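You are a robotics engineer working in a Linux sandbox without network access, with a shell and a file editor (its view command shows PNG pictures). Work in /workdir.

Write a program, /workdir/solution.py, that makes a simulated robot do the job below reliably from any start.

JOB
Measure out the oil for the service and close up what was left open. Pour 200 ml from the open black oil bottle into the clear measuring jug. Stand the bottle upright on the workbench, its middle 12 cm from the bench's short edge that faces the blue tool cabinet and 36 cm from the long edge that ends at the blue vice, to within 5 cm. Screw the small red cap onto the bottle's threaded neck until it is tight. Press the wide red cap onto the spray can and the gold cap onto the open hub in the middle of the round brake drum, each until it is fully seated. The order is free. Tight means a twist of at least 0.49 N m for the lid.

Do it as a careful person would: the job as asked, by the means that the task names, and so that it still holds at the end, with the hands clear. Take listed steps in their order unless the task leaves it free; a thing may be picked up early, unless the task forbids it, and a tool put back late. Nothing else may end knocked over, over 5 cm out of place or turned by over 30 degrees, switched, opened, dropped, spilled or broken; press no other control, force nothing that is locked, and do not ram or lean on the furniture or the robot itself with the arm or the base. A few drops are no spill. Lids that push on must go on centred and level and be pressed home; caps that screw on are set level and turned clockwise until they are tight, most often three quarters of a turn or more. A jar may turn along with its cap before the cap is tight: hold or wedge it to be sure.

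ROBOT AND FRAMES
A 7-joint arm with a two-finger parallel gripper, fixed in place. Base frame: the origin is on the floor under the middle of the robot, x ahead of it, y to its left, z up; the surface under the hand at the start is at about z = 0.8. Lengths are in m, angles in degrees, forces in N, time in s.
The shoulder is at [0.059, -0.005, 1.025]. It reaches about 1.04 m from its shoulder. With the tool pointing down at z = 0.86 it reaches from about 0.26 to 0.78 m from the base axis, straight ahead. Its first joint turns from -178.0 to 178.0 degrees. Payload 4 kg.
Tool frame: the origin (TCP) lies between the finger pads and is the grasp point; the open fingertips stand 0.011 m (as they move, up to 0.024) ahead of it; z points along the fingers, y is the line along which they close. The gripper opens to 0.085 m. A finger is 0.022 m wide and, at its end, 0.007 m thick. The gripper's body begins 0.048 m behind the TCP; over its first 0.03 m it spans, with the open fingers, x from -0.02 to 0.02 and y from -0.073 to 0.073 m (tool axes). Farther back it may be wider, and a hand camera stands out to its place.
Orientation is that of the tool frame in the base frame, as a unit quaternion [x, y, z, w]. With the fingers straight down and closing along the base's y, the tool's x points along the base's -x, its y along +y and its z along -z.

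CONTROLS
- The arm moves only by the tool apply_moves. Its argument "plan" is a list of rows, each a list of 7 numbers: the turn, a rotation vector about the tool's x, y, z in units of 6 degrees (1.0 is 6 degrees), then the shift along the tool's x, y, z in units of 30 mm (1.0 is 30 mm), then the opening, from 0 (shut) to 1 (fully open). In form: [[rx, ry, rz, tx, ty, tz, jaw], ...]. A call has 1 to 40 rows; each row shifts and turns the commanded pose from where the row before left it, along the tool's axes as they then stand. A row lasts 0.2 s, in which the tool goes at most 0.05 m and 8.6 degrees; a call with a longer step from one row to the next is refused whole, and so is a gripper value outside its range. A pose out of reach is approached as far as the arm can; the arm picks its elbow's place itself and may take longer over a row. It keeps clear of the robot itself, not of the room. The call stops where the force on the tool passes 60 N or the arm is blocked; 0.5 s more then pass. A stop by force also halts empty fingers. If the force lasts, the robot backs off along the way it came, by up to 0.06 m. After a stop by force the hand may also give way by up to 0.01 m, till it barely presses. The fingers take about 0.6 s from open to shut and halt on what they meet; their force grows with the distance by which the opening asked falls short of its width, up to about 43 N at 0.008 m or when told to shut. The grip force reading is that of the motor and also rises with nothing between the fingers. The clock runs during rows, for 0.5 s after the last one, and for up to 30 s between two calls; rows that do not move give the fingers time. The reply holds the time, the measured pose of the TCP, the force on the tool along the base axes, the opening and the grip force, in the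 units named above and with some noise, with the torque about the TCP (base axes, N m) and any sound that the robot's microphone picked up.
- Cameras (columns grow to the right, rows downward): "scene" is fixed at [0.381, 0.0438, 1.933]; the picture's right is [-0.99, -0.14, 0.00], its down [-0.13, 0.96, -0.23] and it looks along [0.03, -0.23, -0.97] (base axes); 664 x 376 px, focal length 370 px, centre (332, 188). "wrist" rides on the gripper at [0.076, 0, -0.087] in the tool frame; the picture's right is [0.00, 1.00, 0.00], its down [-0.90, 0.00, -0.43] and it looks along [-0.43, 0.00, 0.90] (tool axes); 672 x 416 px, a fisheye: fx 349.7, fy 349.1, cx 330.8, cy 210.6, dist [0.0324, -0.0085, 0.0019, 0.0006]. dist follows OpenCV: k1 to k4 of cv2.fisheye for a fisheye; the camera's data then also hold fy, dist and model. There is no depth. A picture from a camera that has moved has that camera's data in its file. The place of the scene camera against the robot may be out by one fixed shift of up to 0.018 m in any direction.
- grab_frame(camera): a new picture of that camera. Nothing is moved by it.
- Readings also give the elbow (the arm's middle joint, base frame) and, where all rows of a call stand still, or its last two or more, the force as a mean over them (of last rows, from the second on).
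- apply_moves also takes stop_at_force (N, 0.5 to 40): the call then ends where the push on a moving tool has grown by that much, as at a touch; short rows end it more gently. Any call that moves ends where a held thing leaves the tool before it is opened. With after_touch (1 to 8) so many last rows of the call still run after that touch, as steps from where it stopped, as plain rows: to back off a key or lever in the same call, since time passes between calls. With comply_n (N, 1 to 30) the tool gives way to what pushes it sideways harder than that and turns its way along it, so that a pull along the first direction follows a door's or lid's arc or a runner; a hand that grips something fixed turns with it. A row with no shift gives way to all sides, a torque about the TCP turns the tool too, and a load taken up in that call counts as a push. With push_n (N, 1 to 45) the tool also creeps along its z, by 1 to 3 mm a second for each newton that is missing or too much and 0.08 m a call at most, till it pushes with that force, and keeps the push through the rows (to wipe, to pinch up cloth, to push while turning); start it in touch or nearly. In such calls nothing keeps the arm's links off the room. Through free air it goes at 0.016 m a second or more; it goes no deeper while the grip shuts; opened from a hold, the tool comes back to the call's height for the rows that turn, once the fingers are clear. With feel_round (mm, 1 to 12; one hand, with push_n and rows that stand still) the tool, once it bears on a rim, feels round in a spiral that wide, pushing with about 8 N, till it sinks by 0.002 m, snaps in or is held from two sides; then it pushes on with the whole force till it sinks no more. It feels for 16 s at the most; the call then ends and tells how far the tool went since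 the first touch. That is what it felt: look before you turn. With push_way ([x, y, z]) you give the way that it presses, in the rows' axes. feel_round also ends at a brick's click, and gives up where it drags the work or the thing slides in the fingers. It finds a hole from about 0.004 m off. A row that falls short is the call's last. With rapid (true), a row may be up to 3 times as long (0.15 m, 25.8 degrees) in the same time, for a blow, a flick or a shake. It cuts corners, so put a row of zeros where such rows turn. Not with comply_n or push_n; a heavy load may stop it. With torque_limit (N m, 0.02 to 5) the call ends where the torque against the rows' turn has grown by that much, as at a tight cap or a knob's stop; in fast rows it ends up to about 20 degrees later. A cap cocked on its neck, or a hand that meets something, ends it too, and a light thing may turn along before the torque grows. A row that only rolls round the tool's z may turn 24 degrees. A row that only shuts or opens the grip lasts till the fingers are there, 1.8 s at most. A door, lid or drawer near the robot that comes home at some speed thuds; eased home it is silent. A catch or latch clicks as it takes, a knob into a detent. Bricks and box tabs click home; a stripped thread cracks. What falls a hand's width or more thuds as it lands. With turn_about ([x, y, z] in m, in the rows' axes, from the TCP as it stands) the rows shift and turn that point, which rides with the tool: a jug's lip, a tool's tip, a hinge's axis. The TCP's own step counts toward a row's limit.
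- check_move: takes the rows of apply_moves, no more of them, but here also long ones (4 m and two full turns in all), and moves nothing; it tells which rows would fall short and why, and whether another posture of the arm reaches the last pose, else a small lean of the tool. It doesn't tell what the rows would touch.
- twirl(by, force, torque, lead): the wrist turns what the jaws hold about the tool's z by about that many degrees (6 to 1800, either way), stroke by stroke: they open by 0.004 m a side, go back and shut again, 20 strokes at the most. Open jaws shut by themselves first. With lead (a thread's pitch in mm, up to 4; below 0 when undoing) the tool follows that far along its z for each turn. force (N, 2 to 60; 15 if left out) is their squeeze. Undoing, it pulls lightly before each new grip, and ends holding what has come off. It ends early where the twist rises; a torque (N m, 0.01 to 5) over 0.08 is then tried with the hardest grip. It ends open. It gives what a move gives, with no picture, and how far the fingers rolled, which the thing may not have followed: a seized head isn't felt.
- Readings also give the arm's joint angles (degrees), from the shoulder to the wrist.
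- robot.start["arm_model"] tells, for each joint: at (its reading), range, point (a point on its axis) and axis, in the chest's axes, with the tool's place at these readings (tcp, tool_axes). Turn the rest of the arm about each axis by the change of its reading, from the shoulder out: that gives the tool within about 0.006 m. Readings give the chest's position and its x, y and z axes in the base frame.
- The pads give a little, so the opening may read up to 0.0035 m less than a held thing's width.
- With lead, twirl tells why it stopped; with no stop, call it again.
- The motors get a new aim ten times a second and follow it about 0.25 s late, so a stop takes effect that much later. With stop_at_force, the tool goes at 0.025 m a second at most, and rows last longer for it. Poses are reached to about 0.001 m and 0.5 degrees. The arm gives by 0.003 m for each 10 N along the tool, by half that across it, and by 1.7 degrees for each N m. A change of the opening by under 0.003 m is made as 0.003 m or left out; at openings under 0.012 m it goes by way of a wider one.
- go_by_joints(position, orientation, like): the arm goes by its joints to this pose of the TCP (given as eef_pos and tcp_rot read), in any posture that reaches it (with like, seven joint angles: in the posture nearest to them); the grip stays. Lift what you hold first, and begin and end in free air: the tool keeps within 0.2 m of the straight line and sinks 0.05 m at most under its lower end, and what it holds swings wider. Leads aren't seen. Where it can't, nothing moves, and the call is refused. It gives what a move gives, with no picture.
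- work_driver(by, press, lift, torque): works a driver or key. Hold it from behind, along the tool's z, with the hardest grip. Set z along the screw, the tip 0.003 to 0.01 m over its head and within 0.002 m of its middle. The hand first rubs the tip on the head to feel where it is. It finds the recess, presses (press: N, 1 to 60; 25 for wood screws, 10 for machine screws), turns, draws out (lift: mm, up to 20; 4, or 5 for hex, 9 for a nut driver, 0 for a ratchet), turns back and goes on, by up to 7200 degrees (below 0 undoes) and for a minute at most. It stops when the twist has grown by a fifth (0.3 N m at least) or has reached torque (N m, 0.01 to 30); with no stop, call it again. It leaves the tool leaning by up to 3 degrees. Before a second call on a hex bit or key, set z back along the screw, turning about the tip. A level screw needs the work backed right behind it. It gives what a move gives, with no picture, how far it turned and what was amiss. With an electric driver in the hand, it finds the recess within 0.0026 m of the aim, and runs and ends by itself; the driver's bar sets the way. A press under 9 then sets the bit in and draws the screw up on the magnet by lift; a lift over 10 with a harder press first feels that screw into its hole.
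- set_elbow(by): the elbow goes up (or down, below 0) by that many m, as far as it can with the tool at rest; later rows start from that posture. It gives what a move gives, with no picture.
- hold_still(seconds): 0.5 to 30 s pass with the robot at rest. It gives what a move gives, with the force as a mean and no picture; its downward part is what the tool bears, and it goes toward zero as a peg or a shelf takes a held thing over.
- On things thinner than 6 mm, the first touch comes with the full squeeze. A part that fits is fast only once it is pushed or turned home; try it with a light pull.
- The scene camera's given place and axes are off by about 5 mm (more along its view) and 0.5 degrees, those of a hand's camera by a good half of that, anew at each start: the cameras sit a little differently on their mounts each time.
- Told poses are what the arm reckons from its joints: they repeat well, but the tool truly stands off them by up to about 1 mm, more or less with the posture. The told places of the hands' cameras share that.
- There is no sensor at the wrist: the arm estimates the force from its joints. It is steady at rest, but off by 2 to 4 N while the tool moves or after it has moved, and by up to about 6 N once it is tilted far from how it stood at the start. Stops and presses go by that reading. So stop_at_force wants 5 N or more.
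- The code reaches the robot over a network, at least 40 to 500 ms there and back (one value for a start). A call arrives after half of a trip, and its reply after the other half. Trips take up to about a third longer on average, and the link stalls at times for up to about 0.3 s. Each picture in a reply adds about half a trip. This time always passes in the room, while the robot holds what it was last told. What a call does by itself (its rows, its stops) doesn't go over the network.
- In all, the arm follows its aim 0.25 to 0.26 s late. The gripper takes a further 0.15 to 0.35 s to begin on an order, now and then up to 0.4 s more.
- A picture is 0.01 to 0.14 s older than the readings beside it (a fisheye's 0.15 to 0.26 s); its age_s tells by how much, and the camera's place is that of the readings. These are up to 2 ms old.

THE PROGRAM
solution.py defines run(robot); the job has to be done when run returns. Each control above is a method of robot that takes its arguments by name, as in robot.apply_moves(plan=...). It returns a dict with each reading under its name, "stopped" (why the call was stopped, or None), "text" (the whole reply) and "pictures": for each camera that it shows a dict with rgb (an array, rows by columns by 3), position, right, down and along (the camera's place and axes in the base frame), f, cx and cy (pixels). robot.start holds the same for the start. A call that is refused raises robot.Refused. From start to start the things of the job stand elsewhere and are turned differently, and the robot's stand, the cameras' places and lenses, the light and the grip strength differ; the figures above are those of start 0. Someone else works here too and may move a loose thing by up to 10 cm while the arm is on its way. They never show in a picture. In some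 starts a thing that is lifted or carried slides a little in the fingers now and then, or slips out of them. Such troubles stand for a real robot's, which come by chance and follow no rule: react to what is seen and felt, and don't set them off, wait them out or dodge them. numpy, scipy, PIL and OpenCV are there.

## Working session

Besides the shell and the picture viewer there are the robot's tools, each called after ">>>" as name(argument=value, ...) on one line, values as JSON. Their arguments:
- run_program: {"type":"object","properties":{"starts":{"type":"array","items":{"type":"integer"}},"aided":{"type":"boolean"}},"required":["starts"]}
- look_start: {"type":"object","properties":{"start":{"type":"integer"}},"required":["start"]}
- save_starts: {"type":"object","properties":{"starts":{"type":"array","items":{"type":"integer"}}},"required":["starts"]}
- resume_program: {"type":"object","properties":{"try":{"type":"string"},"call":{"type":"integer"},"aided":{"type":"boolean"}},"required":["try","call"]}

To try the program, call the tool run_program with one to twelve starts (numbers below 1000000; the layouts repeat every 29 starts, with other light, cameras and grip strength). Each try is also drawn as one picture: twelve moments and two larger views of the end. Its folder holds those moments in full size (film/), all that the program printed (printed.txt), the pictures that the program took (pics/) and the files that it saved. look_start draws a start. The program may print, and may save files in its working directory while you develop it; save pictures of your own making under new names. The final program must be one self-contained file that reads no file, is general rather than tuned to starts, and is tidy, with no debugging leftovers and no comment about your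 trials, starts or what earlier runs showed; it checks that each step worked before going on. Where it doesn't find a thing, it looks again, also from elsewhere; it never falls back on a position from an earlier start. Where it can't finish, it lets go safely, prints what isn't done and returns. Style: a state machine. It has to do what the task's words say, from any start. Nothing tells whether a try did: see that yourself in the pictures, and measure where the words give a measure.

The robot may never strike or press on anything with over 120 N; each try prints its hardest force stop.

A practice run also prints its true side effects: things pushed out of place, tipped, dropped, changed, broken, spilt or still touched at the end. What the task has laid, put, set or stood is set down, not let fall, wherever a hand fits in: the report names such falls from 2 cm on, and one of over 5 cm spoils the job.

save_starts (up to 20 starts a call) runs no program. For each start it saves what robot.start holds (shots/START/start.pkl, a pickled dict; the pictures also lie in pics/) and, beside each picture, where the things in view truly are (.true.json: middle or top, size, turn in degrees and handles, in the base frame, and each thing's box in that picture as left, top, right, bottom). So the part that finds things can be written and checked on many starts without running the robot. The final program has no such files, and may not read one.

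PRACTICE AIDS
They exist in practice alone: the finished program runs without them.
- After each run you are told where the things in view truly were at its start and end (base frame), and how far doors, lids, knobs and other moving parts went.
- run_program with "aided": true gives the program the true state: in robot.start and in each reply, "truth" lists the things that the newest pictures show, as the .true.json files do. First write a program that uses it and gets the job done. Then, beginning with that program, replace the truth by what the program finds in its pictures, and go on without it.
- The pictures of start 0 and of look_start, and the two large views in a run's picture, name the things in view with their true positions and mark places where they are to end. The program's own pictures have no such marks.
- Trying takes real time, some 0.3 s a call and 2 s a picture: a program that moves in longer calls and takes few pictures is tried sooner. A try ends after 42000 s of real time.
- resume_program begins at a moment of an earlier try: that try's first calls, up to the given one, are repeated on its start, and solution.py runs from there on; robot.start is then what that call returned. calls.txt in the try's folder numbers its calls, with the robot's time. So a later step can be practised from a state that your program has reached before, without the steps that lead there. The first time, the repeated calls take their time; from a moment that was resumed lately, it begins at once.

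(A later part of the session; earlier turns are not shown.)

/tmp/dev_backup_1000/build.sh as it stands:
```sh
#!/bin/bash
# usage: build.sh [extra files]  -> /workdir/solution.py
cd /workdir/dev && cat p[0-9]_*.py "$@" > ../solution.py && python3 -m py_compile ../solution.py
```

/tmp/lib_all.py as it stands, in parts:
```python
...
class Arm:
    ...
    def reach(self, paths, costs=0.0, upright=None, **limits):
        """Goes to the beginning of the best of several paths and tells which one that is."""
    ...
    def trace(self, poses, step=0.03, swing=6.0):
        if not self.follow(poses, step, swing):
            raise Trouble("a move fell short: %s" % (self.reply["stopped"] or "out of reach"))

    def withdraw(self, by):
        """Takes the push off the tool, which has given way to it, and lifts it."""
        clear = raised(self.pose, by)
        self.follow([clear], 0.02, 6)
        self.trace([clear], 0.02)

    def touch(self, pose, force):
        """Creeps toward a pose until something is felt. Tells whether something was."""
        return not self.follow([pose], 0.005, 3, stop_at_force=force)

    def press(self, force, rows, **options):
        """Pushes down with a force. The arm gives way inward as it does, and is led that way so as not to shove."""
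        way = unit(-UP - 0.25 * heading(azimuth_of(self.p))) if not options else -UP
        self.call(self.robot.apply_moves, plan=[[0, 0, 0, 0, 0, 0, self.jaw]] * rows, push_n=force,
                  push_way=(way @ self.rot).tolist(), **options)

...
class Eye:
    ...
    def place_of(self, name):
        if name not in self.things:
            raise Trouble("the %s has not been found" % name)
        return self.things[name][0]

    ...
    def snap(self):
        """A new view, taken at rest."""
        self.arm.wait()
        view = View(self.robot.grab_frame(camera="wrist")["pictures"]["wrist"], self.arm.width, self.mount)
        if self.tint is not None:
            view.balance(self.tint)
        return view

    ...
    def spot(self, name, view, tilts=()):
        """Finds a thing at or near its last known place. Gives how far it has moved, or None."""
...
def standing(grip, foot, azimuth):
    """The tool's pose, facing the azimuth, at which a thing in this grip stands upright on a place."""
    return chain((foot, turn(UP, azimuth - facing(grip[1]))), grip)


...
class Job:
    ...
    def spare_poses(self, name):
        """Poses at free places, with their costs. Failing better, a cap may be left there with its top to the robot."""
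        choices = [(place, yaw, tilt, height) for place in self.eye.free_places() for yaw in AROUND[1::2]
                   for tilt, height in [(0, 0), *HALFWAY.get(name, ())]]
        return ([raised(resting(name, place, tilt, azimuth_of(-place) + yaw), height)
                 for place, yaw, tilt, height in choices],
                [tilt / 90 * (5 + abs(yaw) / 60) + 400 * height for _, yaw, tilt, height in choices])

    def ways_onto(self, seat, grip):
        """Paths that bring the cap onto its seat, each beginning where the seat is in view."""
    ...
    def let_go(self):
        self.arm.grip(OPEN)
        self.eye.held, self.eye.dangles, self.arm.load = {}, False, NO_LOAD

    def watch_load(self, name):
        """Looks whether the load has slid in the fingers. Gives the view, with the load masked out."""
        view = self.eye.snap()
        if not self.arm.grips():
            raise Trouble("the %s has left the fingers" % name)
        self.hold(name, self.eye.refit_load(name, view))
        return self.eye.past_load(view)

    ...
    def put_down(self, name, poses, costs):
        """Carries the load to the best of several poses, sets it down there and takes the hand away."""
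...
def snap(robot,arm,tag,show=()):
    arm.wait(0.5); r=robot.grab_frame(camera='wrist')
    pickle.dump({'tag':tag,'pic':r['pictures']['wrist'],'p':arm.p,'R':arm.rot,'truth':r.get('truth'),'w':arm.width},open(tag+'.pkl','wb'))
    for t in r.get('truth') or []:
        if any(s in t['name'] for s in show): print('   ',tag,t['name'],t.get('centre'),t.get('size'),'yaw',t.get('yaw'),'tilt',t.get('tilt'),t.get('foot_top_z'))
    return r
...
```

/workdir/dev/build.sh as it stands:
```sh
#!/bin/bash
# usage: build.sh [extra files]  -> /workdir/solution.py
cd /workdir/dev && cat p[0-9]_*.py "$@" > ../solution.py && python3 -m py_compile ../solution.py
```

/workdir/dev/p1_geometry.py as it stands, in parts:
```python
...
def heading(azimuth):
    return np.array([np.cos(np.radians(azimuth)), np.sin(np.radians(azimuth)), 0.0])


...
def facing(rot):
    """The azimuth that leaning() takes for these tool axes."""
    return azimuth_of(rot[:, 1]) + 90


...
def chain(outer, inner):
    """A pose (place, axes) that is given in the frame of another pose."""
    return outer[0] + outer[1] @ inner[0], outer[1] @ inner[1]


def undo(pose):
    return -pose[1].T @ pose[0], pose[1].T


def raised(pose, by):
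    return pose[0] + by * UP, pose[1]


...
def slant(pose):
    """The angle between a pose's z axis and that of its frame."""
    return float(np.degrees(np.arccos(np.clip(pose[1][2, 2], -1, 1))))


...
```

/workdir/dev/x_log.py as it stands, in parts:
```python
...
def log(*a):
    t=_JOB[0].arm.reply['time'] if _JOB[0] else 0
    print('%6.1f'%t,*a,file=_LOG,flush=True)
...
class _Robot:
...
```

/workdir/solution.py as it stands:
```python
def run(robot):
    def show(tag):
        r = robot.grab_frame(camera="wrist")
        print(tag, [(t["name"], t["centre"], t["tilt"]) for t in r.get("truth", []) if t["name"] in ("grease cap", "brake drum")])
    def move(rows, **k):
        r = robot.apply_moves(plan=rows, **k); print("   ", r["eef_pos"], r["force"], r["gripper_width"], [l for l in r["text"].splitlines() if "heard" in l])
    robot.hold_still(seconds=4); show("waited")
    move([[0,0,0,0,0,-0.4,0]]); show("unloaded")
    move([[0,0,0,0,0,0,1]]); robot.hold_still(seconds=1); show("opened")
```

```bash
cd /workdir; cat > dev/exp17.py <<'EOF'
def run(robot):
    job=_JOB[0]=Job(_Robot(robot)); arm,eye=job.arm,job.eye
    st=int(os.getcwd().split('start')[-1]); rng=np.random.default_rng(st)
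    job.todo=['gold cap']; name='gold cap'; cap=CAPS[name]
    def report(tag,home):
        z=arm.p[2]-home[0][2]; old=eye.held[name]; job.watch_load(name); T=_TRUTH[0]
        log('  EXP',tag,'z-home %.1f'%(1e3*z),'seen tilt %.1f'%slant(chain(arm.pose,eye.held[name])),'true tilt',T[name]['tilt'],'true z %.3f'%T[name]['centre'][2],'off',(1e3*(np.array(T[name]['centre'])-T['drum']['centre'])[:2]@arm.rot[:2,:2]).round(0),'w',arm.width,'lean %.0f'%(180-slant(arm.pose)),arm.sounds)
    offs=[(0,0),(1.5,0),(-1.5,0),(0,1.5),(0,-1.5),(2.5,0),(-2.5,0),(0,2.5),(1.5,1.5),(-1.5,-1.5)]
    def set_cap():
        while offs:
            paths=job.ways_onto(eye.place_of(cap.seat),undo(eye.held[name])); path=paths[arm.reach(paths,skip=(cap.seat,))]
            eye.spot(cap.seat,job.watch_load(name)); off=offs.pop(0)
            f=facing(path[2][1]); foot=at(eye.place_of(cap.seat),cap.home)+1e-3*(off[0]*heading(f)+off[1]*heading(f+90))
            home=standing(undo(eye.held[name]),foot,f)
            arm.trace([raised(home,0.038)]); arm.trace([raised(home,0.016)],0.02)
            report('over %s'%(off,),home)
            arm.touch(raised(home,-0.003),7); z=arm.p[2]-home[0][2]; report('touch',home)
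            if z>0.003 and 'snap' not in arm.sounds:
                arm.press(10,5,feel_round=6); report('felt',home)
            if 'snap' in arm.sounds: job.let_go(); arm.withdraw(0.08); break
            arm.withdraw(0.04)
        job.todo.clear(); return None
    set_cap.__name__='set_cap'; job.set_cap=set_cap
    try: job.run()
    finally: log('end: calls',job.robot.n,'real %.0f s'%(time.time()-_T0),'todo',job.todo,'failures',dict(job.failures))
EOF
dev/build.sh x_log.py exp17.py
```

```text
(no output)
```

>>> run_program(starts=[604,2,13,17], aided=true)

```text
start 604: the program ran to its end; ended at 262 s after 177 calls; force stops 0; side effects: brake drum/cap is still touched; picture: runs/051_start604/film.png
truly, at the start (base frame, m): motor oil bottle middle [0.366, 0.453, 0.911], turned 7.0 degrees; measuring jug middle [0.557, 0.437, 0.872], turned 167.0 degrees; workbench top top [0.6, 0.38, 0.8], turned 180.0 degrees; penetrating oil can middle [0.798, 0.398, 0.881], turned 86.0 degrees; brake drum middle [0.719, -0.003, 0.834], turned -87.0 degrees; vice jaw middle [0.29, -0.05, 0.87], slid to -0.0 (shut 0.0, open 0.08); vice screw bar middle [0.215, -0.05, 0.846], turned to -0.0 degrees (shut 0.0, open 200.0); lid middle [0.48, 0.06, 0.811], turned 180.0 degrees; spark plug middle [0.54, 0.17, 0.843], turned -166.0 degrees; grease cap middle [0.58, -0.06, 0.815], turned 180.0 degrees
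truly, at the end (base frame, m): motor oil bottle middle [0.366, 0.453, 0.911], turned 7.0 degrees; measuring jug middle [0.557, 0.437, 0.872], turned 167.0 degrees; workbench top top [0.6, 0.38, 0.8], turned 180.0 degrees; penetrating oil can middle [0.798, 0.398, 0.881], turned 86.0 degrees; brake drum middle [0.719, -0.003, 0.834], turned -87.0 degrees; grease cap middle [0.719, -0.003, 0.916], turned 177.0 degrees; wheel nut middle [0.682, 0.03, 0.856], turned -87.0 degrees; wheel nut middle [0.685, -0.04, 0.856], turned -87.0 degrees; wheel nut middle [0.753, 0.034, 0.856], turned -87.0 degrees; wheel nut middle [0.756, -0.037, 0.856], turned -87.0 degrees; lid middle [0.78, 0.21, 0.823], turned 180.0 degrees; first side latch middle [0.931, 0.096, 0.835], turned to 55.0 degrees (shut 0.0, open 80.0); spark plug middle [0.54, 0.17, 0.843], turned -166.0 degrees; lid middle [0.48, 0.06, 0.811], turned 180.0 degrees; mower cylinder head middle [0.54, 0.17, 0.818], turned -166.0 degrees; cross screwdriver bit middle [1.009, 0.01, 0.825], turned 180.0 degrees
truly, parts that move: vice jaw slides from 0 (shut) to 80 (open) mm: -0 at the start, -0 to -0 on the way, -0 at the end; vice screw bar turns from 0 (shut) to 200 (open) degrees: -0 at the start, -0 to -0 on the way, -0 at the end; first side latch turns from 0 (shut) to 80 (open) degrees: 55 at the start, 55 to 55 on the way, 55 at the end

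start 2: the program ran to its end; ended at 492 s after 243 calls; force stops 0; side effects: brake drum/cap is still touched; picture: runs/051_start2/film.png
truly, at the start (base frame, m): motor oil bottle middle [0.395, -0.037, 0.911], turned 42.0 degrees; measuring jug middle [0.611, 0.045, 0.872], turned -62.0 degrees; workbench top top [0.693, -0.156, 0.8], turned 135.0 degrees; penetrating oil can middle [0.785, -0.091, 0.881], turned 143.0 degrees; brake drum middle [0.59, -0.559, 0.834], turned 124.0 degrees; vice jaw middle [0.169, -0.24, 0.87], slid to -0.0 (shut 0.0, open 0.08); vice screw bar middle [0.117, -0.187, 0.846], turned to -0.0 degrees (shut 0.0, open 200.0); lid middle [0.382, -0.297, 0.811], turned 135.0 degrees; grease cap middle [0.368, -0.453, 0.815], turned 135.0 degrees; spark plug middle [0.502, -0.262, 0.843], turned 149.0 degrees; mower cylinder head middle [0.502, -0.262, 0.818], turned 149.0 degrees
truly, at the end (base frame, m): motor oil bottle middle [0.395, -0.037, 0.911], turned 42.0 degrees; measuring jug middle [0.611, 0.045, 0.872], turned -62.0 degrees; workbench top top [0.693, -0.156, 0.8], turned 135.0 degrees; penetrating oil can middle [0.785, -0.091, 0.881], turned 143.0 degrees; brake drum middle [0.59, -0.559, 0.834], turned 124.0 degrees; grease cap middle [0.59, -0.558, 0.916], turned 115.0 degrees; wheel nut middle [0.639, -0.568, 0.856], turned 124.0 degrees; wheel nut middle [0.599, -0.509, 0.856], turned 124.0 degrees; wheel nut middle [0.58, -0.608, 0.856], turned 124.0 degrees; wheel nut middle [0.541, -0.549, 0.856], turned 124.0 degrees; first side latch middle [0.726, -0.59, 0.835], turned to 55.0 degrees (shut 0.0, open 80.0); lid middle [0.7, -0.403, 0.823], turned 135.0 degrees; hex screwdriver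 bit middle [0.729, -0.698, 0.825], turned 135.0 degrees; star screwdriver bit middle [0.738, -0.689, 0.825], turned 135.0 degrees; cross screwdriver bit middle [0.721, -0.706, 0.825], turned 135.0 degrees; hex screwdriver bit middle [0.737, -0.706, 0.825], turned 135.0 degrees
truly, parts that move: vice jaw slides from 0 (shut) to 80 (open) mm: -0 at the start, -0 to -0 on the way, -0 at the end; vice screw bar turns from 0 (shut) to 200 (open) degrees: -0 at the start, -0 to -0 on the way, -0 at the end; first side latch turns from 0 (shut) to 80 (open) degrees: 55 at the start, 55 to 55 on the way, 55 at the end; second front latch turns from 0 (shut) to 80 (open) degrees: 55 at the start, 55 to 55 on the way, 55 at the end
set_cap: the gold cap has left the fingers

start 13: the program ran to its end; ended at 104 s after 69 calls; force stops 0; side effects: none; picture: runs/051_start13/film.png
truly, at the start (base frame, m): motor oil bottle middle [0.454, 0.113, 0.911], turned 89.0 degrees; measuring jug middle [0.663, 0.249, 0.872], turned 51.0 degrees; workbench top top [0.7, 0.18, 0.8], turned 180.0 degrees; penetrating oil can middle [0.86, 0.123, 0.881], turned -113.0 degrees; brake drum middle [0.879, -0.184, 0.834], turned 78.0 degrees; spark plug middle [0.64, -0.03, 0.843], turned -166.0 degrees; mower cylinder head middle [0.64, -0.03, 0.818], turned -166.0 degrees
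truly, at the end (base frame, m): motor oil bottle middle [0.454, 0.113, 0.911], turned 89.0 degrees; measuring jug middle [0.663, 0.249, 0.872], turned 51.0 degrees; workbench top top [0.7, 0.18, 0.8], turned 180.0 degrees; penetrating oil can middle [0.86, 0.123, 0.881], turned -113.0 degrees; brake drum middle [0.879, -0.184, 0.834], turned 78.0 degrees; grease cap middle [0.879, -0.184, 0.875], turned -177.0 degrees; wheel nut middle [0.852, -0.143, 0.856], turned 78.0 degrees; wheel nut middle [0.837, -0.212, 0.856], turned 78.0 degrees; wheel nut middle [0.921, -0.157, 0.856], turned 78.0 degrees; wheel nut middle [0.906, -0.226, 0.856], turned 78.0 degrees; first side latch middle [1.031, -0.104, 0.835], turned to 55.0 degrees (shut 0.0, open 80.0); lid middle [0.88, 0.01, 0.823], turned 180.0 degrees; cross screwdriver bit middle [1.109, -0.19, 0.825], turned 180.0 degrees; hex screwdriver bit middle [1.109, -0.178, 0.825], turned 180.0 degrees; star screwdriver bit middle [1.109, -0.166, 0.825], turned 180.0 degrees; cross screwdriver bit middle [1.12, -0.19, 0.825], turned 180.0 degrees
truly, parts that move: vice jaw slides from 0 (shut) to 80 (open) mm: -0 at the start, -0 to -0 on the way, -0 at the end; vice screw bar turns from 0 (shut) to 200 (open) degrees: -0 at the start, -0 to -0 on the way, -0 at the end; first side latch turns from 0 (shut) to 80 (open) degrees: 55 at the start, 55 to 55 on the way, 55 at the end

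start 17: the program ran to its end; ended at 237 s after 173 calls; force stops 0; side effects: brake drum/cap is still touched; picture: runs/051_start17/film.png
truly, at the start (base frame, m): motor oil bottle middle [0.533, -0.255, 0.911], turned 0.0 degrees; measuring jug middle [0.699, -0.554, 0.872], turned 1.0 degrees; workbench top top [0.63, -0.55, 0.8], turned 90.0 degrees; penetrating oil can middle [0.545, -0.561, 0.881], turned -45.0 degrees; brake drum middle [0.259, -0.733, 0.834], turned -154.0 degrees; vice jaw middle [0.2, -0.239, 0.87], slid to -0.0 (shut 0.0, open 0.08); vice screw bar middle [0.2, -0.165, 0.846], turned to -0.0 degrees (shut 0.0, open 200.0)
truly, at the end (base frame, m): motor oil bottle middle [0.533, -0.255, 0.911], turned 0.0 degrees; measuring jug middle [0.699, -0.554, 0.872], turned 1.0 degrees; workbench top top [0.63, -0.55, 0.8], turned 90.0 degrees; penetrating oil can middle [0.545, -0.561, 0.881], turned -45.0 degrees; brake drum middle [0.259, -0.733, 0.834], turned -154.0 degrees; grease cap middle [0.259, -0.734, 0.916], turned 80.0 degrees; wheel nut middle [0.212, -0.717, 0.856], turned -154.0 degrees; wheel nut middle [0.275, -0.686, 0.856], turned -154.0 degrees; wheel nut middle [0.243, -0.78, 0.856], turned -154.0 degrees; wheel nut middle [0.307, -0.749, 0.856], turned -154.0 degrees; first side latch middle [0.346, -0.881, 0.835], turned to 55.0 degrees (shut 0.0, open 80.0); lid middle [0.46, -0.73, 0.823], turned 90.0 degrees; cross screwdriver bit middle [0.26, -0.959, 0.825], turned 90.0 degrees; hex screwdriver bit middle [0.272, -0.959, 0.825], turned 90.0 degrees; star screwdriver bit middle [0.284, -0.959, 0.825], turned 90.0 degrees; cross screwdriver bit middle [0.26, -0.97, 0.825], turned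 90.0 degrees
truly, parts that move: vice jaw slides from 0 (shut) to 80 (open) mm: -0 at the start, -0 to -0 on the way, -0 at the end; vice screw bar turns from 0 (shut) to 200 (open) degrees: -0 at the start, -0 to -0 on the way, -0 at the end; first side latch turns from 0 (shut) to 80 (open) degrees: 55 at the start, 55 to 55 on the way, 55 at the end; second front latch turns from 0 (shut) to 80 (open) degrees: 55 at the start, 55 to 55 on the way, 55 at the end
```

```bash
cd /workdir; for d in runs/051_*; do echo == $d; grep -E "EXP|TROUBLE|feel_round|end:" $d/log.txt | cut -c1-200; done
```

```text
== runs/051_start13
  62.1   EXP over (0, 0) z-home 16.2 seen tilt 0.5 true tilt 1 true z 0.892 off [0. 0.] w 0.0496 lean 34 
  65.2   EXP touch z-home 0.8 seen tilt 0.1 true tilt 0 true z 0.876 off [0. 0.] w 0.0496 lean 34 
  75.5   EXP over (1.5, 0) z-home 16.6 seen tilt 0.7 true tilt 1 true z 0.892 off [ 1. -0.] w 0.0496 lean 33 
  78.8   EXP touch z-home 1.4 seen tilt 0.4 true tilt 1 true z 0.877 off [0. 0.] w 0.0496 lean 33 
  89.0   EXP over (-1.5, 0) z-home 15.8 seen tilt 1.2 true tilt 1 true z 0.892 off [-2.  0.] w 0.0496 lean 32 
  92.3   EXP touch z-home 7.1 seen tilt 1.2 true tilt 6 true z 0.883 off [-2. -1.] w 0.0496 lean 33 
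  92.3    #64 apply_moves {'push_n': 10, 'feel_round': 6} [0.8756, -0.184, 0.8952] F [0.3, -1.9, 2.0] w 0.0496 the tool went since the first touch: [0.001, -0.0003, -0.0072]|heard: snap|stopped in row
  99.2   EXP felt z-home -1.0 seen tilt 0.8 true tilt 0 true z 0.875 off [0. 0.] w 0.0496 lean 33 heard: snap
 103.5 end: calls 69 real 115 s todo [] failures {}
== runs/051_start17
  61.5   EXP over (0, 0) z-home 16.4 seen tilt 0.3 true tilt 1 true z 0.892 off [ 1. -1.] w 0.0493 lean 16 
  64.2   EXP touch z-home 0.7 seen tilt 0.5 true tilt 0 true z 0.876 off [0. 0.] w 0.0493 lean 16 
  73.3   EXP over (1.5, 0) z-home 14.9 seen tilt 1.0 true tilt 1 true z 0.891 off [ 1. -0.] w 0.0493 lean 17 
  76.2   EXP touch z-home 7.3 seen tilt 0.9 true tilt 1 true z 0.883 off [ 3. -1.] w 0.0493 lean 16 
  76.2    #52 apply_moves {'push_n': 10, 'feel_round': 6} [0.258, -0.7328, 0.8971] F [1.2, 0.9, 3.1] w 0.0496 the tool went since the first touch: [-0.0015, 0.0024, -0.0068]|stopped in row 5: it sank 
  85.2   EXP felt z-home 0.6 seen tilt 0.5 true tilt 0 true z 0.877 off [0. 0.] w 0.0496 lean 16 
  94.0   EXP over (-1.5, 0) z-home 17.0 seen tilt 0.6 true tilt 1 true z 0.893 off [-2. -1.] w 0.0496 lean 17 
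  96.9   EXP touch z-home 3.9 seen tilt 8.8 true tilt 10 true z 0.880 off [ 1. -0.] w 0.0496 lean 17 
  96.9    #67 apply_moves {'push_n': 10, 'feel_round': 6} [0.2579, -0.732, 0.8969] F [1.5, -0.6, 1.5] w 0.0496 the tool went since the first touch: [-0.0009, 0.0016, -0.0032]|stopped in row 5: it sank
 106.9   EXP felt z-home 0.5 seen tilt 1.0 true tilt 1 true z 0.877 off [-1. -1.] w 0.0496 lean 18 
 115.7   EXP over (0, 1.5) z-home 16.1 seen tilt 0.3 true tilt 1 true z 0.892 off [-0. -1.] w 0.0496 lean 18 
 118.4   EXP touch z-home 1.0 seen tilt 0.6 true tilt 0 true z 0.876 off [ 1. -1.] w 0.0496 lean 18 
 127.1   EXP over (0, -1.5) z-home 15.5 seen tilt 0.6 true tilt 1 true z 0.892 off [0. 1.] w 0.0496 lean 18 
 130.2   EXP touch z-home 7.3 seen tilt 0.8 true tilt 0 true z 0.883 off [1. 2.] w 0.0496 lean 18 
 130.2    #94 apply_moves {'push_n': 10, 'feel_round': 6} [0.2586, -0.7332, 0.8963] F [1.6, 1.3, 1.5] w 0.0496 the tool went since the first touch: [0.0013, 0.0014, -0.0072]|stopped in row 5: it sank 
 137.4   EXP felt z-home 0.2 seen tilt 0.8 true tilt 0 true z 0.877 off [0. 0.] w 0.0496 lean 17 
 146.5   EXP over (2.5, 0) z-home 16.4 seen tilt 1.1 true tilt 1 true z 0.892 off [ 3. -1.] w 0.0496 lean 18 
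 149.4   EXP touch z-home 7.1 seen tilt 0.9 true tilt 1 true z 0.883 off [ 3. -1.] w 0.0496 lean 18 
 149.4    #109 apply_moves {'push_n': 10, 'feel_round': 6} [0.258, -0.7327, 0.8962] F [1.7, -0.7, 2.0] w 0.0496 the tool went since the first touch: [-0.0019, 0.0023, -0.0068]|stopped in row 5: it san
 157.7   EXP felt z-home 0.6 seen tilt 0.4 true tilt 0 true z 0.877 off [0. 0.] w 0.0496 lean 18 
 166.2   EXP over (-2.5, 0) z-home 16.3 seen tilt 0.3 true tilt 0 true z 0.892 off [-2. -0.] w 0.0496 lean 19 
 169.2   EXP touch z-home 5.7 seen tilt 0.5 true tilt 7 true z 0.882 off [-1. -1.] w 0.0496 lean 19 
 169.2    #124 apply_moves {'push_n': 10, 'feel_round': 6} [0.2579, -0.7323, 0.8998] F [1.0, -1.1, 0.6] w 0.0496 the tool went since the first touch: [0.0001, -0.0005, -0.001]|stopped in row 5: it san
 175.9   EXP felt z-home 5.0 seen tilt 0.5 true tilt 10 true z 0.880 off [0. 0.] w 0.0496 lean 20 
 184.5   EXP over (0, 2.5) z-home 16.0 seen tilt 0.6 true tilt 1 true z 0.891 off [ 0. -2.] w 0.0496 lean 28 
 187.3   EXP touch z-home 8.1 seen tilt 0.5 true tilt 1 true z 0.883 off [-0. -1.] w 0.0496 lean 28 
 187.3    #139 apply_moves {'push_n': 10, 'feel_round': 6} [0.2566, -0.7294, 0.8952] F [0.7, 0.1, 2.1] w 0.0496 the tool went since the first touch: [-0.0008, -0.0003, -0.0065]|stopped in row 5: it sa
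 194.5   EXP felt z-home 1.1 seen tilt 1.7 true tilt 0 true z 0.877 off [ 0. -1.] w 0.0496 lean 30 
 203.2   EXP over (1.5, 1.5) z-home 16.2 seen tilt 0.6 true tilt 1 true z 0.892 off [ 1. -2.] w 0.0496 lean 29 
 205.9   EXP touch z-home 7.8 seen tilt 1.2 true tilt 0 true z 0.883 off [ 1. -2.] w 0.0496 lean 29 
 205.9    #154 apply_moves {'push_n': 10, 'feel_round': 6} [0.2558, -0.7294, 0.8954] F [1.3, 0.7, 1.8] w 0.0496 the tool went since the first touch: [-0.0027, 0.0014, -0.0066]|stopped in row 5: it san
 212.6   EXP felt z-home 1.0 seen tilt 1.7 true tilt 0 true z 0.877 off [0. 0.] w 0.0496 lean 29 
 221.3   EXP over (-1.5, -1.5) z-home 15.7 seen tilt 1.0 true tilt 1 true z 0.891 off [-2.  1.] w 0.0496 lean 28 
 224.2   EXP touch z-home 7.9 seen tilt 0.9 true tilt 0 true z 0.883 off [-1.  2.] w 0.0496 lean 28 
 224.2    #169 apply_moves {'push_n': 10, 'feel_round': 6} [0.2563, -0.7303, 0.895] F [1.9, 0.2, 1.6] w 0.0496 the tool went since the first touch: [0.0021, -0.0006, -0.0068]|stopped in row 5: it sank
 234.2   EXP felt z-home 0.7 seen tilt 0.9 true tilt 0 true z 0.877 off [0. 0.] w 0.0496 lean 27 
 236.6 end: calls 173 real 325 s todo [] failures {}
== runs/051_start2
  71.9   EXP over (0, 0) z-home 15.8 seen tilt 0.6 true tilt 0 true z 0.892 off [-1. -0.] w 0.0492 lean 25 
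  76.2   EXP touch z-home 0.9 seen tilt 0.8 true tilt 0 true z 0.877 off [0. 0.] w 0.0492 lean 25 
  89.0   EXP over (1.5, 0) z-home 15.0 seen tilt 0.5 true tilt 1 true z 0.891 off [ 1. -0.] w 0.0488 lean 23 
  93.3   EXP touch z-home 6.5 seen tilt 2.9 true tilt 4 true z 0.883 off [1. 0.] w 0.0488 lean 23 
  93.3    #51 apply_moves {'push_n': 10, 'feel_round': 6} [0.5918, -0.5599, 0.9057] F [-1.1, 1.3, 0.5] w 0.0488 the tool went since the first touch: [-0.002, 0.001, -0.0057]|stopped in row 5: it sank 
 106.2   EXP felt z-home 1.1 seen tilt 1.9 true tilt 1 true z 0.877 off [-1.  0.] w 0.0488 lean 24 
 118.5   EXP over (-1.5, 0) z-home 14.9 seen tilt 0.4 true tilt 1 true z 0.891 off [-2.  0.] w 0.0488 lean 23 
 122.8   EXP touch z-home 6.6 seen tilt 2.1 true tilt 4 true z 0.882 off [-2.  0.] w 0.0488 lean 23 
 122.8    #66 apply_moves {'push_n': 10, 'feel_round': 6} [0.5919, -0.5601, 0.9061] F [-1.0, 0.7, 2.1] w 0.0484 the tool went since the first touch: [0.0013, -0.0006, -0.0048]|stopped in row 5: it san
 133.4   EXP felt z-home 1.5 seen tilt 1.2 true tilt 2 true z 0.877 off [0. 0.] w 0.0484 lean 23 
 303.0   EXP over (0, 1.5) z-home 16.4 seen tilt 0.6 true tilt 0 true z 0.892 off [-1. -3.] w 0.0496 lean 25 
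 307.2   EXP touch z-home 7.4 seen tilt 1.6 true tilt 0 true z 0.883 off [-0. -1.] w 0.0496 lean 25 
 307.2    #149 apply_moves {'push_n': 10, 'feel_round': 6} [0.5901, -0.5585, 0.8975] F [-0.2, -0.6, 1.8] w 0.0496 the tool went since the first touch: [-0.0008, 0.0003, 0.0003]|stopped in row 5: it sa
 317.4   EXP felt z-home 1.0 seen tilt 1.8 true tilt 1 true z 0.877 off [-1. -0.] w 0.0496 lean 26 
 330.1   EXP over (0, -1.5) z-home 16.8 seen tilt 1.0 true tilt 1 true z 0.892 off [-1.  2.] w 0.0496 lean 26 
 334.2   EXP touch z-home 7.1 seen tilt 0.5 true tilt 1 true z 0.883 off [-0.  1.] w 0.0496 lean 25 
 334.2    #164 apply_moves {'push_n': 10, 'feel_round': 6} [0.5914, -0.5589, 0.8969] F [-1.5, 0.4, 1.2] w 0.0496 the tool went since the first touch: [0.0012, 0.0017, -0.0067]|stopped in row 5: it san
 343.7   EXP felt z-home 0.1 seen tilt 1.2 true tilt 0 true z 0.877 off [0. 0.] w 0.0496 lean 25 
 356.3   EXP over (2.5, 0) z-home 16.1 seen tilt 0.8 true tilt 0 true z 0.892 off [1. 0.] w 0.0496 lean 25 
 360.8   EXP touch z-home 7.5 seen tilt 1.5 true tilt 1 true z 0.883 off [ 2. -0.] w 0.0496 lean 26 
 360.8    #179 apply_moves {'push_n': 10, 'feel_round': 6} [0.59, -0.5593, 0.8967] F [-0.9, 0.6, 2.7] w 0.0496 the tool went since the first touch: [-0.0028, 0.0014, -0.0066]|stopped in row 5: it sank
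 370.0   EXP felt z-home 0.5 seen tilt 1.0 true tilt 0 true z 0.877 off [-1.  0.] w 0.0496 lean 26 
 382.7   EXP over (-2.5, 0) z-home 16.4 seen tilt 0.7 true tilt 0 true z 0.892 off [-2. -1.] w 0.0496 lean 26 
 387.0   EXP touch z-home 4.4 seen tilt 1.7 true tilt 9 true z 0.881 off [0. 0.] w 0.0496 lean 26 
 387.0    #194 apply_moves {'push_n': 10, 'feel_round': 6} [0.5914, -0.5596, 0.8964] F [-0.3, 0.3, 2.4] w 0.0496 the tool went since the first touch: [0.0012, -0.0007, -0.0043]|stopped in row 5: it sa
 401.0   EXP felt z-home 0.2 seen tilt 0.8 true tilt 0 true z 0.877 off [0. 0.] w 0.0496 lean 25 
 413.5   EXP over (0, 2.5) z-home 15.3 seen tilt 1.0 true tilt 1 true z 0.888 off [-1. -4.] w 0.0492 lean 25 
 417.6   EXP touch z-home 11.3 seen tilt 0.6 true tilt 1 true z 0.883 off [-0. -3.] w 0.0492 lean 24 
 417.6    #209 apply_moves {'push_n': 10, 'feel_round': 6} [0.5903, -0.5588, 0.9003] F [-0.9, 1.3, 2.4] w 0.0492 the tool went since the first touch: [-0.0017, -0.0026, -0.0071]|stopped in row 5: it s
 429.2   EXP felt z-home 4.4 seen tilt 1.1 true tilt 0 true z 0.877 off [-1. -0.] w 0.0492 lean 25 
 441.9   EXP over (1.5, 1.5) z-home 17.0 seen tilt 0.8 true tilt 0 true z 0.893 off [ 0. -1.] w 0.0492 lean 21 
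 446.3   EXP touch z-home 7.5 seen tilt 1.0 true tilt 1 true z 0.883 off [ 1. -2.] w 0.0492 lean 22 
 446.3    #224 apply_moves {'push_n': 10, 'feel_round': 6} [0.5906, -0.5592, 0.9025] F [-1.2, 0.8, 1.9] w 0.0492 the tool went since the first touch: [-0.0026, -0.0002, -0.0068]|stopped in row 5: it s
 454.3   EXP felt z-home 0.6 seen tilt 1.4 true tilt 0 true z 0.877 off [-1.  0.] w 0.0492 lean 22 
 466.8   EXP over (-1.5, -1.5) z-home 16.3 seen tilt 0.8 true tilt 1 true z 0.891 off [-1.  2.] w 0.0492 lean 22 
 471.1   EXP touch z-home 4.8 seen tilt 1.4 true tilt 9 true z 0.881 off [-1.  0.] w 0.0492 lean 22 
 471.1    #239 apply_moves {'push_n': 10, 'feel_round': 6} [0.5904, -0.5594, 0.9025] F [2.0, 0.6, 1.4] w 0.0492 the tool went since the first touch: [-0.0007, 0.0007, -0.004]|stopped in row 5: it sank
 487.9   EXP felt z-home 0.9 seen tilt 1.9 true tilt 2 true z 0.877 off [-1. -0.] w 0.0492 lean 22 
 491.5 end: calls 243 real 535 s todo [] failures {'gold cap': 1}
== runs/051_start604
  65.9   EXP over (0, 0) z-home 15.5 seen tilt 0.7 true tilt 1 true z 0.892 off [1. 0.] w 0.0492 lean 1 
  69.0   EXP touch z-home 6.0 seen tilt 3.8 true tilt 5 true z 0.882 off [ 1. -0.] w 0.0492 lean 1 
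  69.0    #41 apply_moves {'push_n': 10, 'feel_round': 6} [0.7182, -0.0035, 0.8995] F [-0.8, -0.8, 1.3] w 0.0492 the tool went since the first touch: [-0.0008, -0.0001, -0.0053]|stopped in row 5: it s
  75.1   EXP felt z-home 0.0 seen tilt 0.9 true tilt 0 true z 0.877 off [0. 0.] w 0.0492 lean 1 
  84.0   EXP over (1.5, 0) z-home 15.5 seen tilt 1.0 true tilt 2 true z 0.892 off [ 2. -0.] w 0.0492 lean 3 
  87.0   EXP touch z-home 7.1 seen tilt 0.6 true tilt 1 true z 0.883 off [ 3. -0.] w 0.0492 lean 2 
  87.0    #56 apply_moves {'push_n': 10, 'feel_round': 6} [0.7177, -0.0027, 0.8992] F [-0.7, -0.1, 1.1] w 0.0492 the tool went since the first touch: [-0.0028, -0.0003, -0.0068]|stopped in row 5: it s
  94.8   EXP felt z-home 0.3 seen tilt 0.9 true tilt 0 true z 0.876 off [0. 0.] w 0.0492 lean 3 
 103.7   EXP over (-1.5, 0) z-home 15.9 seen tilt 0.3 true tilt 1 true z 0.893 off [-1.  1.] w 0.0492 lean 3 
 106.6   EXP touch z-home 0.3 seen tilt 0.6 true tilt 0 true z 0.876 off [0. 0.] w 0.0492 lean 4 
 115.6   EXP over (0, 1.5) z-home 16.4 seen tilt 0.7 true tilt 1 true z 0.893 off [ 1. -1.] w 0.0492 lean 5 
 118.9   EXP touch z-home 6.8 seen tilt 0.6 true tilt 0 true z 0.883 off [ 1. -2.] w 0.0492 lean 5 
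 118.9    #83 apply_moves {'push_n': 10, 'feel_round': 6} [0.7169, -0.0029, 0.8989] F [-1.0, -1.3, 1.9] w 0.0492 the tool went since the first touch: [-0.0014, -0.0022, -0.0068]|stopped in row 5: it s
 126.0   EXP felt z-home 0.1 seen tilt 0.8 true tilt 0 true z 0.877 off [0. 0.] w 0.0492 lean 5 
 134.9   EXP over (0, -1.5) z-home 15.0 seen tilt 0.7 true tilt 1 true z 0.891 off [0. 2.] w 0.0492 lean 6 
 138.1   EXP touch z-home 7.1 seen tilt 0.9 true tilt 0 true z 0.883 off [0. 2.] w 0.0492 lean 6 
 138.1    #98 apply_moves {'push_n': 10, 'feel_round': 6} [0.7169, -0.003, 0.8984] F [-1.9, 0.3, 1.7] w 0.0492 the tool went since the first touch: [-0.0008, 0.0012, -0.0066]|stopped in row 5: it sank
 145.9   EXP felt z-home 0.2 seen tilt 0.7 true tilt 0 true z 0.877 off [0. 0.] w 0.0492 lean 6 
 155.3   EXP over (2.5, 0) z-home 17.2 seen tilt 0.8 true tilt 1 true z 0.894 off [3. 1.] w 0.0492 lean 8 
 158.7   EXP touch z-home 7.2 seen tilt 0.9 true tilt 1 true z 0.883 off [ 3. -0.] w 0.0492 lean 7 
 158.7    #113 apply_moves {'push_n': 10, 'feel_round': 6} [0.7245, 0.0028, 0.9031] F [-1.5, 1.3, 8.8] w 0.0492 the tool went since the first touch: [0.0047, 0.0062, -0.0015]
 171.7   EXP felt z-home 5.5 seen tilt 0.8 true tilt 2 true z 0.883 off [ 8. -6.] w 0.0492 lean 8 
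 180.6   EXP over (-2.5, 0) z-home 15.5 seen tilt 0.6 true tilt 1 true z 0.891 off [-2.  1.] w 0.0492 lean 7 
 183.8   EXP touch z-home 4.2 seen tilt 8.7 true tilt 8 true z 0.881 off [0. 0.] w 0.0495 lean 8 
 183.8    #128 apply_moves {'push_n': 10, 'feel_round': 6} [0.7162, -0.0037, 0.896] F [0.3, 0.0, 2.0] w 0.0495 the tool went since the first touch: [-0.0005, -0.0002, -0.0046]|stopped in row 5: it san
 198.5   EXP felt z-home 0.4 seen tilt 0.7 true tilt 1 true z 0.877 off [0. 0.] w 0.0495 lean 8 
 208.4   EXP over (0, 2.5) z-home 15.6 seen tilt 0.7 true tilt 1 true z 0.892 off [ 1. -3.] w 0.0495 lean 8 
 211.4   EXP touch z-home 7.6 seen tilt 0.5 true tilt 0 true z 0.883 off [ 1. -2.] w 0.0495 lean 8 
 211.4    #143 apply_moves {'push_n': 10, 'feel_round': 6} [0.7166, -0.0038, 0.8953] F [-1.4, 0.6, 0.7] w 0.0495 the tool went since the first touch: [-0.0013, -0.0026, -0.0067]|stopped in row 5: it s
 220.8   EXP felt z-home 0.5 seen tilt 0.6 true tilt 0 true z 0.877 off [0. 1.] w 0.0495 lean 9 
 229.9   EXP over (1.5, 1.5) z-home 15.5 seen tilt 0.4 true tilt 1 true z 0.891 off [ 2. -1.] w 0.0495 lean 10 
 233.0   EXP touch z-home 7.1 seen tilt 0.4 true tilt 1 true z 0.883 off [ 1. -1.] w 0.0495 lean 10 
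 233.0    #158 apply_moves {'push_n': 10, 'feel_round': 6} [0.7156, -0.0032, 0.8952] F [-1.4, -0.1, 2.2] w 0.0495 the tool went since the first touch: [-0.0021, -0.0017, -0.0068]|stopped in row 5: it 
 239.3   EXP felt z-home 0.7 seen tilt 0.5 true tilt 0 true z 0.877 off [0. 0.] w 0.0495 lean 10 
 248.5   EXP over (-1.5, -1.5) z-home 15.7 seen tilt 0.4 true tilt 1 true z 0.892 off [-2.  2.] w 0.0495 lean 11 
 251.6   EXP touch z-home 6.8 seen tilt 1.5 true tilt 1 true z 0.883 off [-2.  1.] w 0.0495 lean 11 
 251.6    #173 apply_moves {'push_n': 10, 'feel_round': 6} [0.7155, -0.0027, 0.8947] F [-1.2, -0.3, 2.0] w 0.0495 the tool went since the first touch: [0.0006, 0.0012, -0.0061]|stopped in row 5: it sa
 259.1   EXP felt z-home 0.4 seen tilt 0.3 true tilt 0 true z 0.877 off [0. 0.] w 0.0495 lean 11 
 261.6 end: calls 177 real 334 s todo [] failures {}
```

```bash
cd /workdir; cat > dev/exp17.py <<'EOF'
def run(robot):
    job=_JOB[0]=Job(_Robot(robot)); arm,eye=job.arm,job.eye
    st=int(os.getcwd().split('start')[-1]); rng=np.random.default_rng(st)
    job.todo=['wide cap','small cap']
    def report(tag,home):
        name=job.duty; cap=CAPS[name]
        z=arm.p[2]-home[0][2]; eye.snap(); T=_TRUTH[0]
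        if name in T and cap.seat in T: log('  EXP',name,tag,'z-home %.1f'%(1e3*z),'true tilt',T[name]['tilt'],'true z %.3f'%T[name]['centre'][2],'off',(1e3*(np.array(T[name]['centre'])-T[cap.seat]['centre'])[:2]@arm.rot[:2,:2]).round(0),'seat tilt',T[cap.seat]['tilt'],'w',arm.width,'lean %.0f'%(180-slant(arm.pose)),arm.sounds)
        else: log('  EXP',name,tag,'z-home %.1f'%(1e3*z),'not in truth',list(T))
    OFFS={n:[(0,0),(2,0),(-2,0),(0,2),(3.5,0),(-3.5,0),(0,-3.5)] for n in job.todo}
    def set_cap():
        name=job.duty; cap=CAPS[name]; offs=OFFS[name]
        while offs:
            paths=job.ways_onto(eye.place_of(cap.seat),undo(eye.held[name])); path=paths[arm.reach(paths,skip=(cap.seat,))]
            eye.spot(cap.seat,job.watch_load(name)); off=offs.pop(0)
            f=facing(path[2][1]); foot=at(eye.place_of(cap.seat),cap.home)+1e-3*(off[0]*heading(f)+off[1]*heading(f+90))
            home=standing(undo(eye.held[name]),foot,f)
            arm.trace([raised(home,cap.rim-cap.home+0.03)]); arm.trace([raised(home,cap.rim-cap.home+0.008)],0.02)
            arm.touch(raised(home,-0.003),7); z=arm.p[2]-home[0][2]; report('touch %s'%(off,),home)
            if z>0.0065 and 'snap' not in arm.sounds:
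                arm.press(10,5,feel_round=6); report('felt',home)
            if 'snap' in arm.sounds: job.let_go(); arm.withdraw(0.08); job.todo.remove(name); return job.choose
            arm.withdraw(0.06)
        job.put_down(name,*job.spare_poses(name))
        job.todo.remove(name); return job.choose
    set_cap.__name__='set_cap'; job.set_cap=set_cap
    try: job.run()
    finally: log('end: calls',job.robot.n,'real %.0f s'%(time.time()-_T0),'todo',job.todo,'failures',dict(job.failures))
EOF
dev/build.sh x_log.py exp17.py
```

```text
(no output)
```

>>> run_program(starts=[604,2,13,17], aided=true)

```text
start 604: the program ran to its end; ended at 475 s after 256 calls; force stops 0; side effects: none; picture: runs/052_start604/film.png
truly, at the start (base frame, m): motor oil bottle middle [0.366, 0.453, 0.911], turned 7.0 degrees; measuring jug middle [0.557, 0.437, 0.872], turned 167.0 degrees; workbench top top [0.6, 0.38, 0.8], turned 180.0 degrees; penetrating oil can middle [0.798, 0.398, 0.881], turned 86.0 degrees; brake drum middle [0.719, -0.003, 0.834], turned -87.0 degrees; vice jaw middle [0.29, -0.05, 0.87], slid to -0.0 (shut 0.0, open 0.08); vice screw bar middle [0.215, -0.05, 0.846], turned to -0.0 degrees (shut 0.0, open 200.0); lid middle [0.48, 0.06, 0.811], turned 180.0 degrees; spark plug middle [0.54, 0.17, 0.843], turned -166.0 degrees; grease cap middle [0.58, -0.06, 0.815], turned 180.0 degrees
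truly, at the end (base frame, m): motor oil bottle middle [0.368, 0.453, 0.911], turned 4.0 degrees; measuring jug middle [0.557, 0.437, 0.872], turned 167.0 degrees; workbench top top [0.6, 0.38, 0.8], turned 180.0 degrees; penetrating oil can middle [0.792, 0.396, 0.881], turned 90.0 degrees; brake drum middle [0.719, -0.003, 0.834], turned -87.0 degrees; lid middle [0.392, 0.339, 0.823], turned 23.0 degrees; lid middle [0.365, 0.236, 0.811], turned 119.0 degrees; mower cylinder head middle [0.54, 0.17, 0.818], turned -166.0 degrees; vice jaw middle [0.29, -0.05, 0.87], slid to -0.0 (shut 0.0, open 0.08)
truly, parts that move: vice jaw slides from 0 (shut) to 80 (open) mm: -0 at the start, -0 to -0 on the way, -0 at the end; vice screw bar turns from 0 (shut) to 200 (open) degrees: -0 at the start, -0 to -0 on the way, -0 at the end; first side latch turns from 0 (shut) to 80 (open) degrees: 55 at the start, 55 to 55 on the way, 55 at the end
set_cap: no way found for the arm

start 2: the program ran to its end; ended at 711 s after 311 calls; force stops 0; side effects: none; picture: runs/052_start2/film.png
truly, at the start (base frame, m): motor oil bottle middle [0.395, -0.037, 0.911], turned 42.0 degrees; measuring jug middle [0.611, 0.045, 0.872], turned -62.0 degrees; workbench top top [0.693, -0.156, 0.8], turned 135.0 degrees; penetrating oil can middle [0.785, -0.091, 0.881], turned 143.0 degrees; brake drum middle [0.59, -0.559, 0.834], turned 124.0 degrees; vice jaw middle [0.169, -0.24, 0.87], slid to -0.0 (shut 0.0, open 0.08); vice screw bar middle [0.117, -0.187, 0.846], turned to -0.0 degrees (shut 0.0, open 200.0); lid middle [0.382, -0.297, 0.811], turned 135.0 degrees; grease cap middle [0.368, -0.453, 0.815], turned 135.0 degrees; spark plug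 middle [0.502, -0.262, 0.843], turned 149.0 degrees; mower cylinder head middle [0.502, -0.262, 0.818], turned 149.0 degrees
truly, at the end (base frame, m): motor oil bottle middle [0.413, -0.036, 0.911], turned 42.0 degrees; measuring jug middle [0.611, 0.045, 0.872], turned -62.0 degrees; workbench top top [0.693, -0.156, 0.8], turned 135.0 degrees; penetrating oil can middle [0.785, -0.087, 0.881], turned 144.0 degrees; brake drum middle [0.59, -0.559, 0.834], turned 124.0 degrees; lid middle [0.649, -0.158, 0.823], turned 127.0 degrees; mower cylinder head middle [0.502, -0.262, 0.818], turned 149.0 degrees; lid middle [0.374, -0.178, 0.811], turned 103.0 degrees; steel parts dish middle [0.919, -0.17, 0.821], turned 135.0 degrees; thick extension bar middle [0.844, -0.388, 0.807], turned 147.0 degrees; wheel nut middle [0.599, -0.509, 0.856], turned 124.0 degrees
truly, parts that move: vice jaw slides from 0 (shut) to 80 (open) mm: -0 at the start, -0 to -0 on the way, -0 at the end; vice screw bar turns from 0 (shut) to 200 (open) degrees: -0 at the start, -0 to -0 on the way, -0 at the end; first side latch turns from 0 (shut) to 80 (open) degrees: 55 at the start, 55 to 55 on the way, 55 at the end
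set_cap: the arm was stopped on its way: the held thing left the tool; the commanded pose is now the measured one

start 13: the program ran to its end; ended at 387 s after 214 calls; force stops 0; side effects: none; picture: runs/052_start13/film.png
truly, at the start (base frame, m): motor oil bottle middle [0.454, 0.113, 0.911], turned 89.0 degrees; measuring jug middle [0.663, 0.249, 0.872], turned 51.0 degrees; workbench top top [0.7, 0.18, 0.8], turned 180.0 degrees; penetrating oil can middle [0.86, 0.123, 0.881], turned -113.0 degrees; brake drum middle [0.879, -0.184, 0.834], turned 78.0 degrees; spark plug middle [0.64, -0.03, 0.843], turned -166.0 degrees; mower cylinder head middle [0.64, -0.03, 0.818], turned -166.0 degrees
truly, at the end (base frame, m): motor oil bottle middle [0.457, 0.11, 0.911], turned 90.0 degrees; measuring jug middle [0.663, 0.249, 0.872], turned 51.0 degrees; workbench top top [0.7, 0.18, 0.8], turned 180.0 degrees; penetrating oil can middle [0.848, 0.118, 0.881], turned -114.0 degrees; brake drum middle [0.879, -0.184, 0.834], turned 78.0 degrees; lid middle [0.469, -0.056, 0.811], turned -37.0 degrees; spark plug middle [0.64, -0.03, 0.843], turned -166.0 degrees; vice jaw middle [0.389, -0.25, 0.87], slid to -0.0 (shut 0.0, open 0.08); mower cylinder head middle [0.64, -0.03, 0.818], turned -166.0 degrees; vice screw bar middle [0.315, -0.25, 0.846], turned to -0.0 degrees (shut 0.0, open 200.0); grease cap middle [0.68, -0.26, 0.815], turned 180.0 degrees; lid middle [0.491, 0.277, 0.823], turned 86.0 degrees; wheel nut middle [0.852, -0.143, 0.856], turned 78.0 degrees
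truly, parts that move: vice jaw slides from 0 (shut) to 80 (open) mm: -0 at the start, -0 to -0 on the way, -0 at the end; vice screw bar turns from 0 (shut) to 200 (open) degrees: -0 at the start, -0 to -0 on the way, -0 at the end; first side latch turns from 0 (shut) to 80 (open) degrees: 55 at the start, 55 to 55 on the way, 55 at the end

start 17: the program ran to its end; ended at 367 s after 214 calls; force stops 0; side effects: none; picture: runs/052_start17/film.png
truly, at the start (base frame, m): motor oil bottle middle [0.533, -0.255, 0.911], turned 0.0 degrees; measuring jug middle [0.699, -0.554, 0.872], turned 1.0 degrees; workbench top top [0.63, -0.55, 0.8], turned 90.0 degrees; penetrating oil can middle [0.545, -0.561, 0.881], turned -45.0 degrees; brake drum middle [0.259, -0.733, 0.834], turned -154.0 degrees; vice jaw middle [0.2, -0.239, 0.87], slid to -0.0 (shut 0.0, open 0.08); vice screw bar middle [0.2, -0.165, 0.846], turned to -0.0 degrees (shut 0.0, open 200.0)
truly, at the end (base frame, m): motor oil bottle middle [0.532, -0.257, 0.911], turned 0.0 degrees; measuring jug middle [0.699, -0.554, 0.872], turned 1.0 degrees; workbench top top [0.63, -0.55, 0.8], turned 90.0 degrees; penetrating oil can middle [0.546, -0.557, 0.881], turned -49.0 degrees; brake drum middle [0.259, -0.733, 0.834], turned -154.0 degrees; lid middle [0.389, -0.331, 0.811], turned -161.0 degrees; spark plug middle [0.42, -0.49, 0.843], turned 104.0 degrees; vice jaw middle [0.2, -0.239, 0.87], slid to -0.0 (shut 0.0, open 0.08); lid middle [0.556, -0.39, 0.823], turned 144.0 degrees; mower cylinder head middle [0.42, -0.49, 0.818], turned 104.0 degrees; vice screw bar middle [0.2, -0.165, 0.846], turned to -0.0 degrees (shut 0.0, open 200.0); grease cap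 middle [0.19, -0.53, 0.815], turned 90.0 degrees; wheel nut middle [0.275, -0.686, 0.856], turned -154.0 degrees
truly, parts that move: vice jaw slides from 0 (shut) to 80 (open) mm: -0 at the start, -0 to -0 on the way, -0 at the end; vice screw bar turns from 0 (shut) to 200 (open) degrees: -0 at the start, -0 to -0 on the way, -0 at the end; first side latch turns from 0 (shut) to 80 (open) degrees: 55 at the start, 55 to 55 on the way, 55 at the end
```

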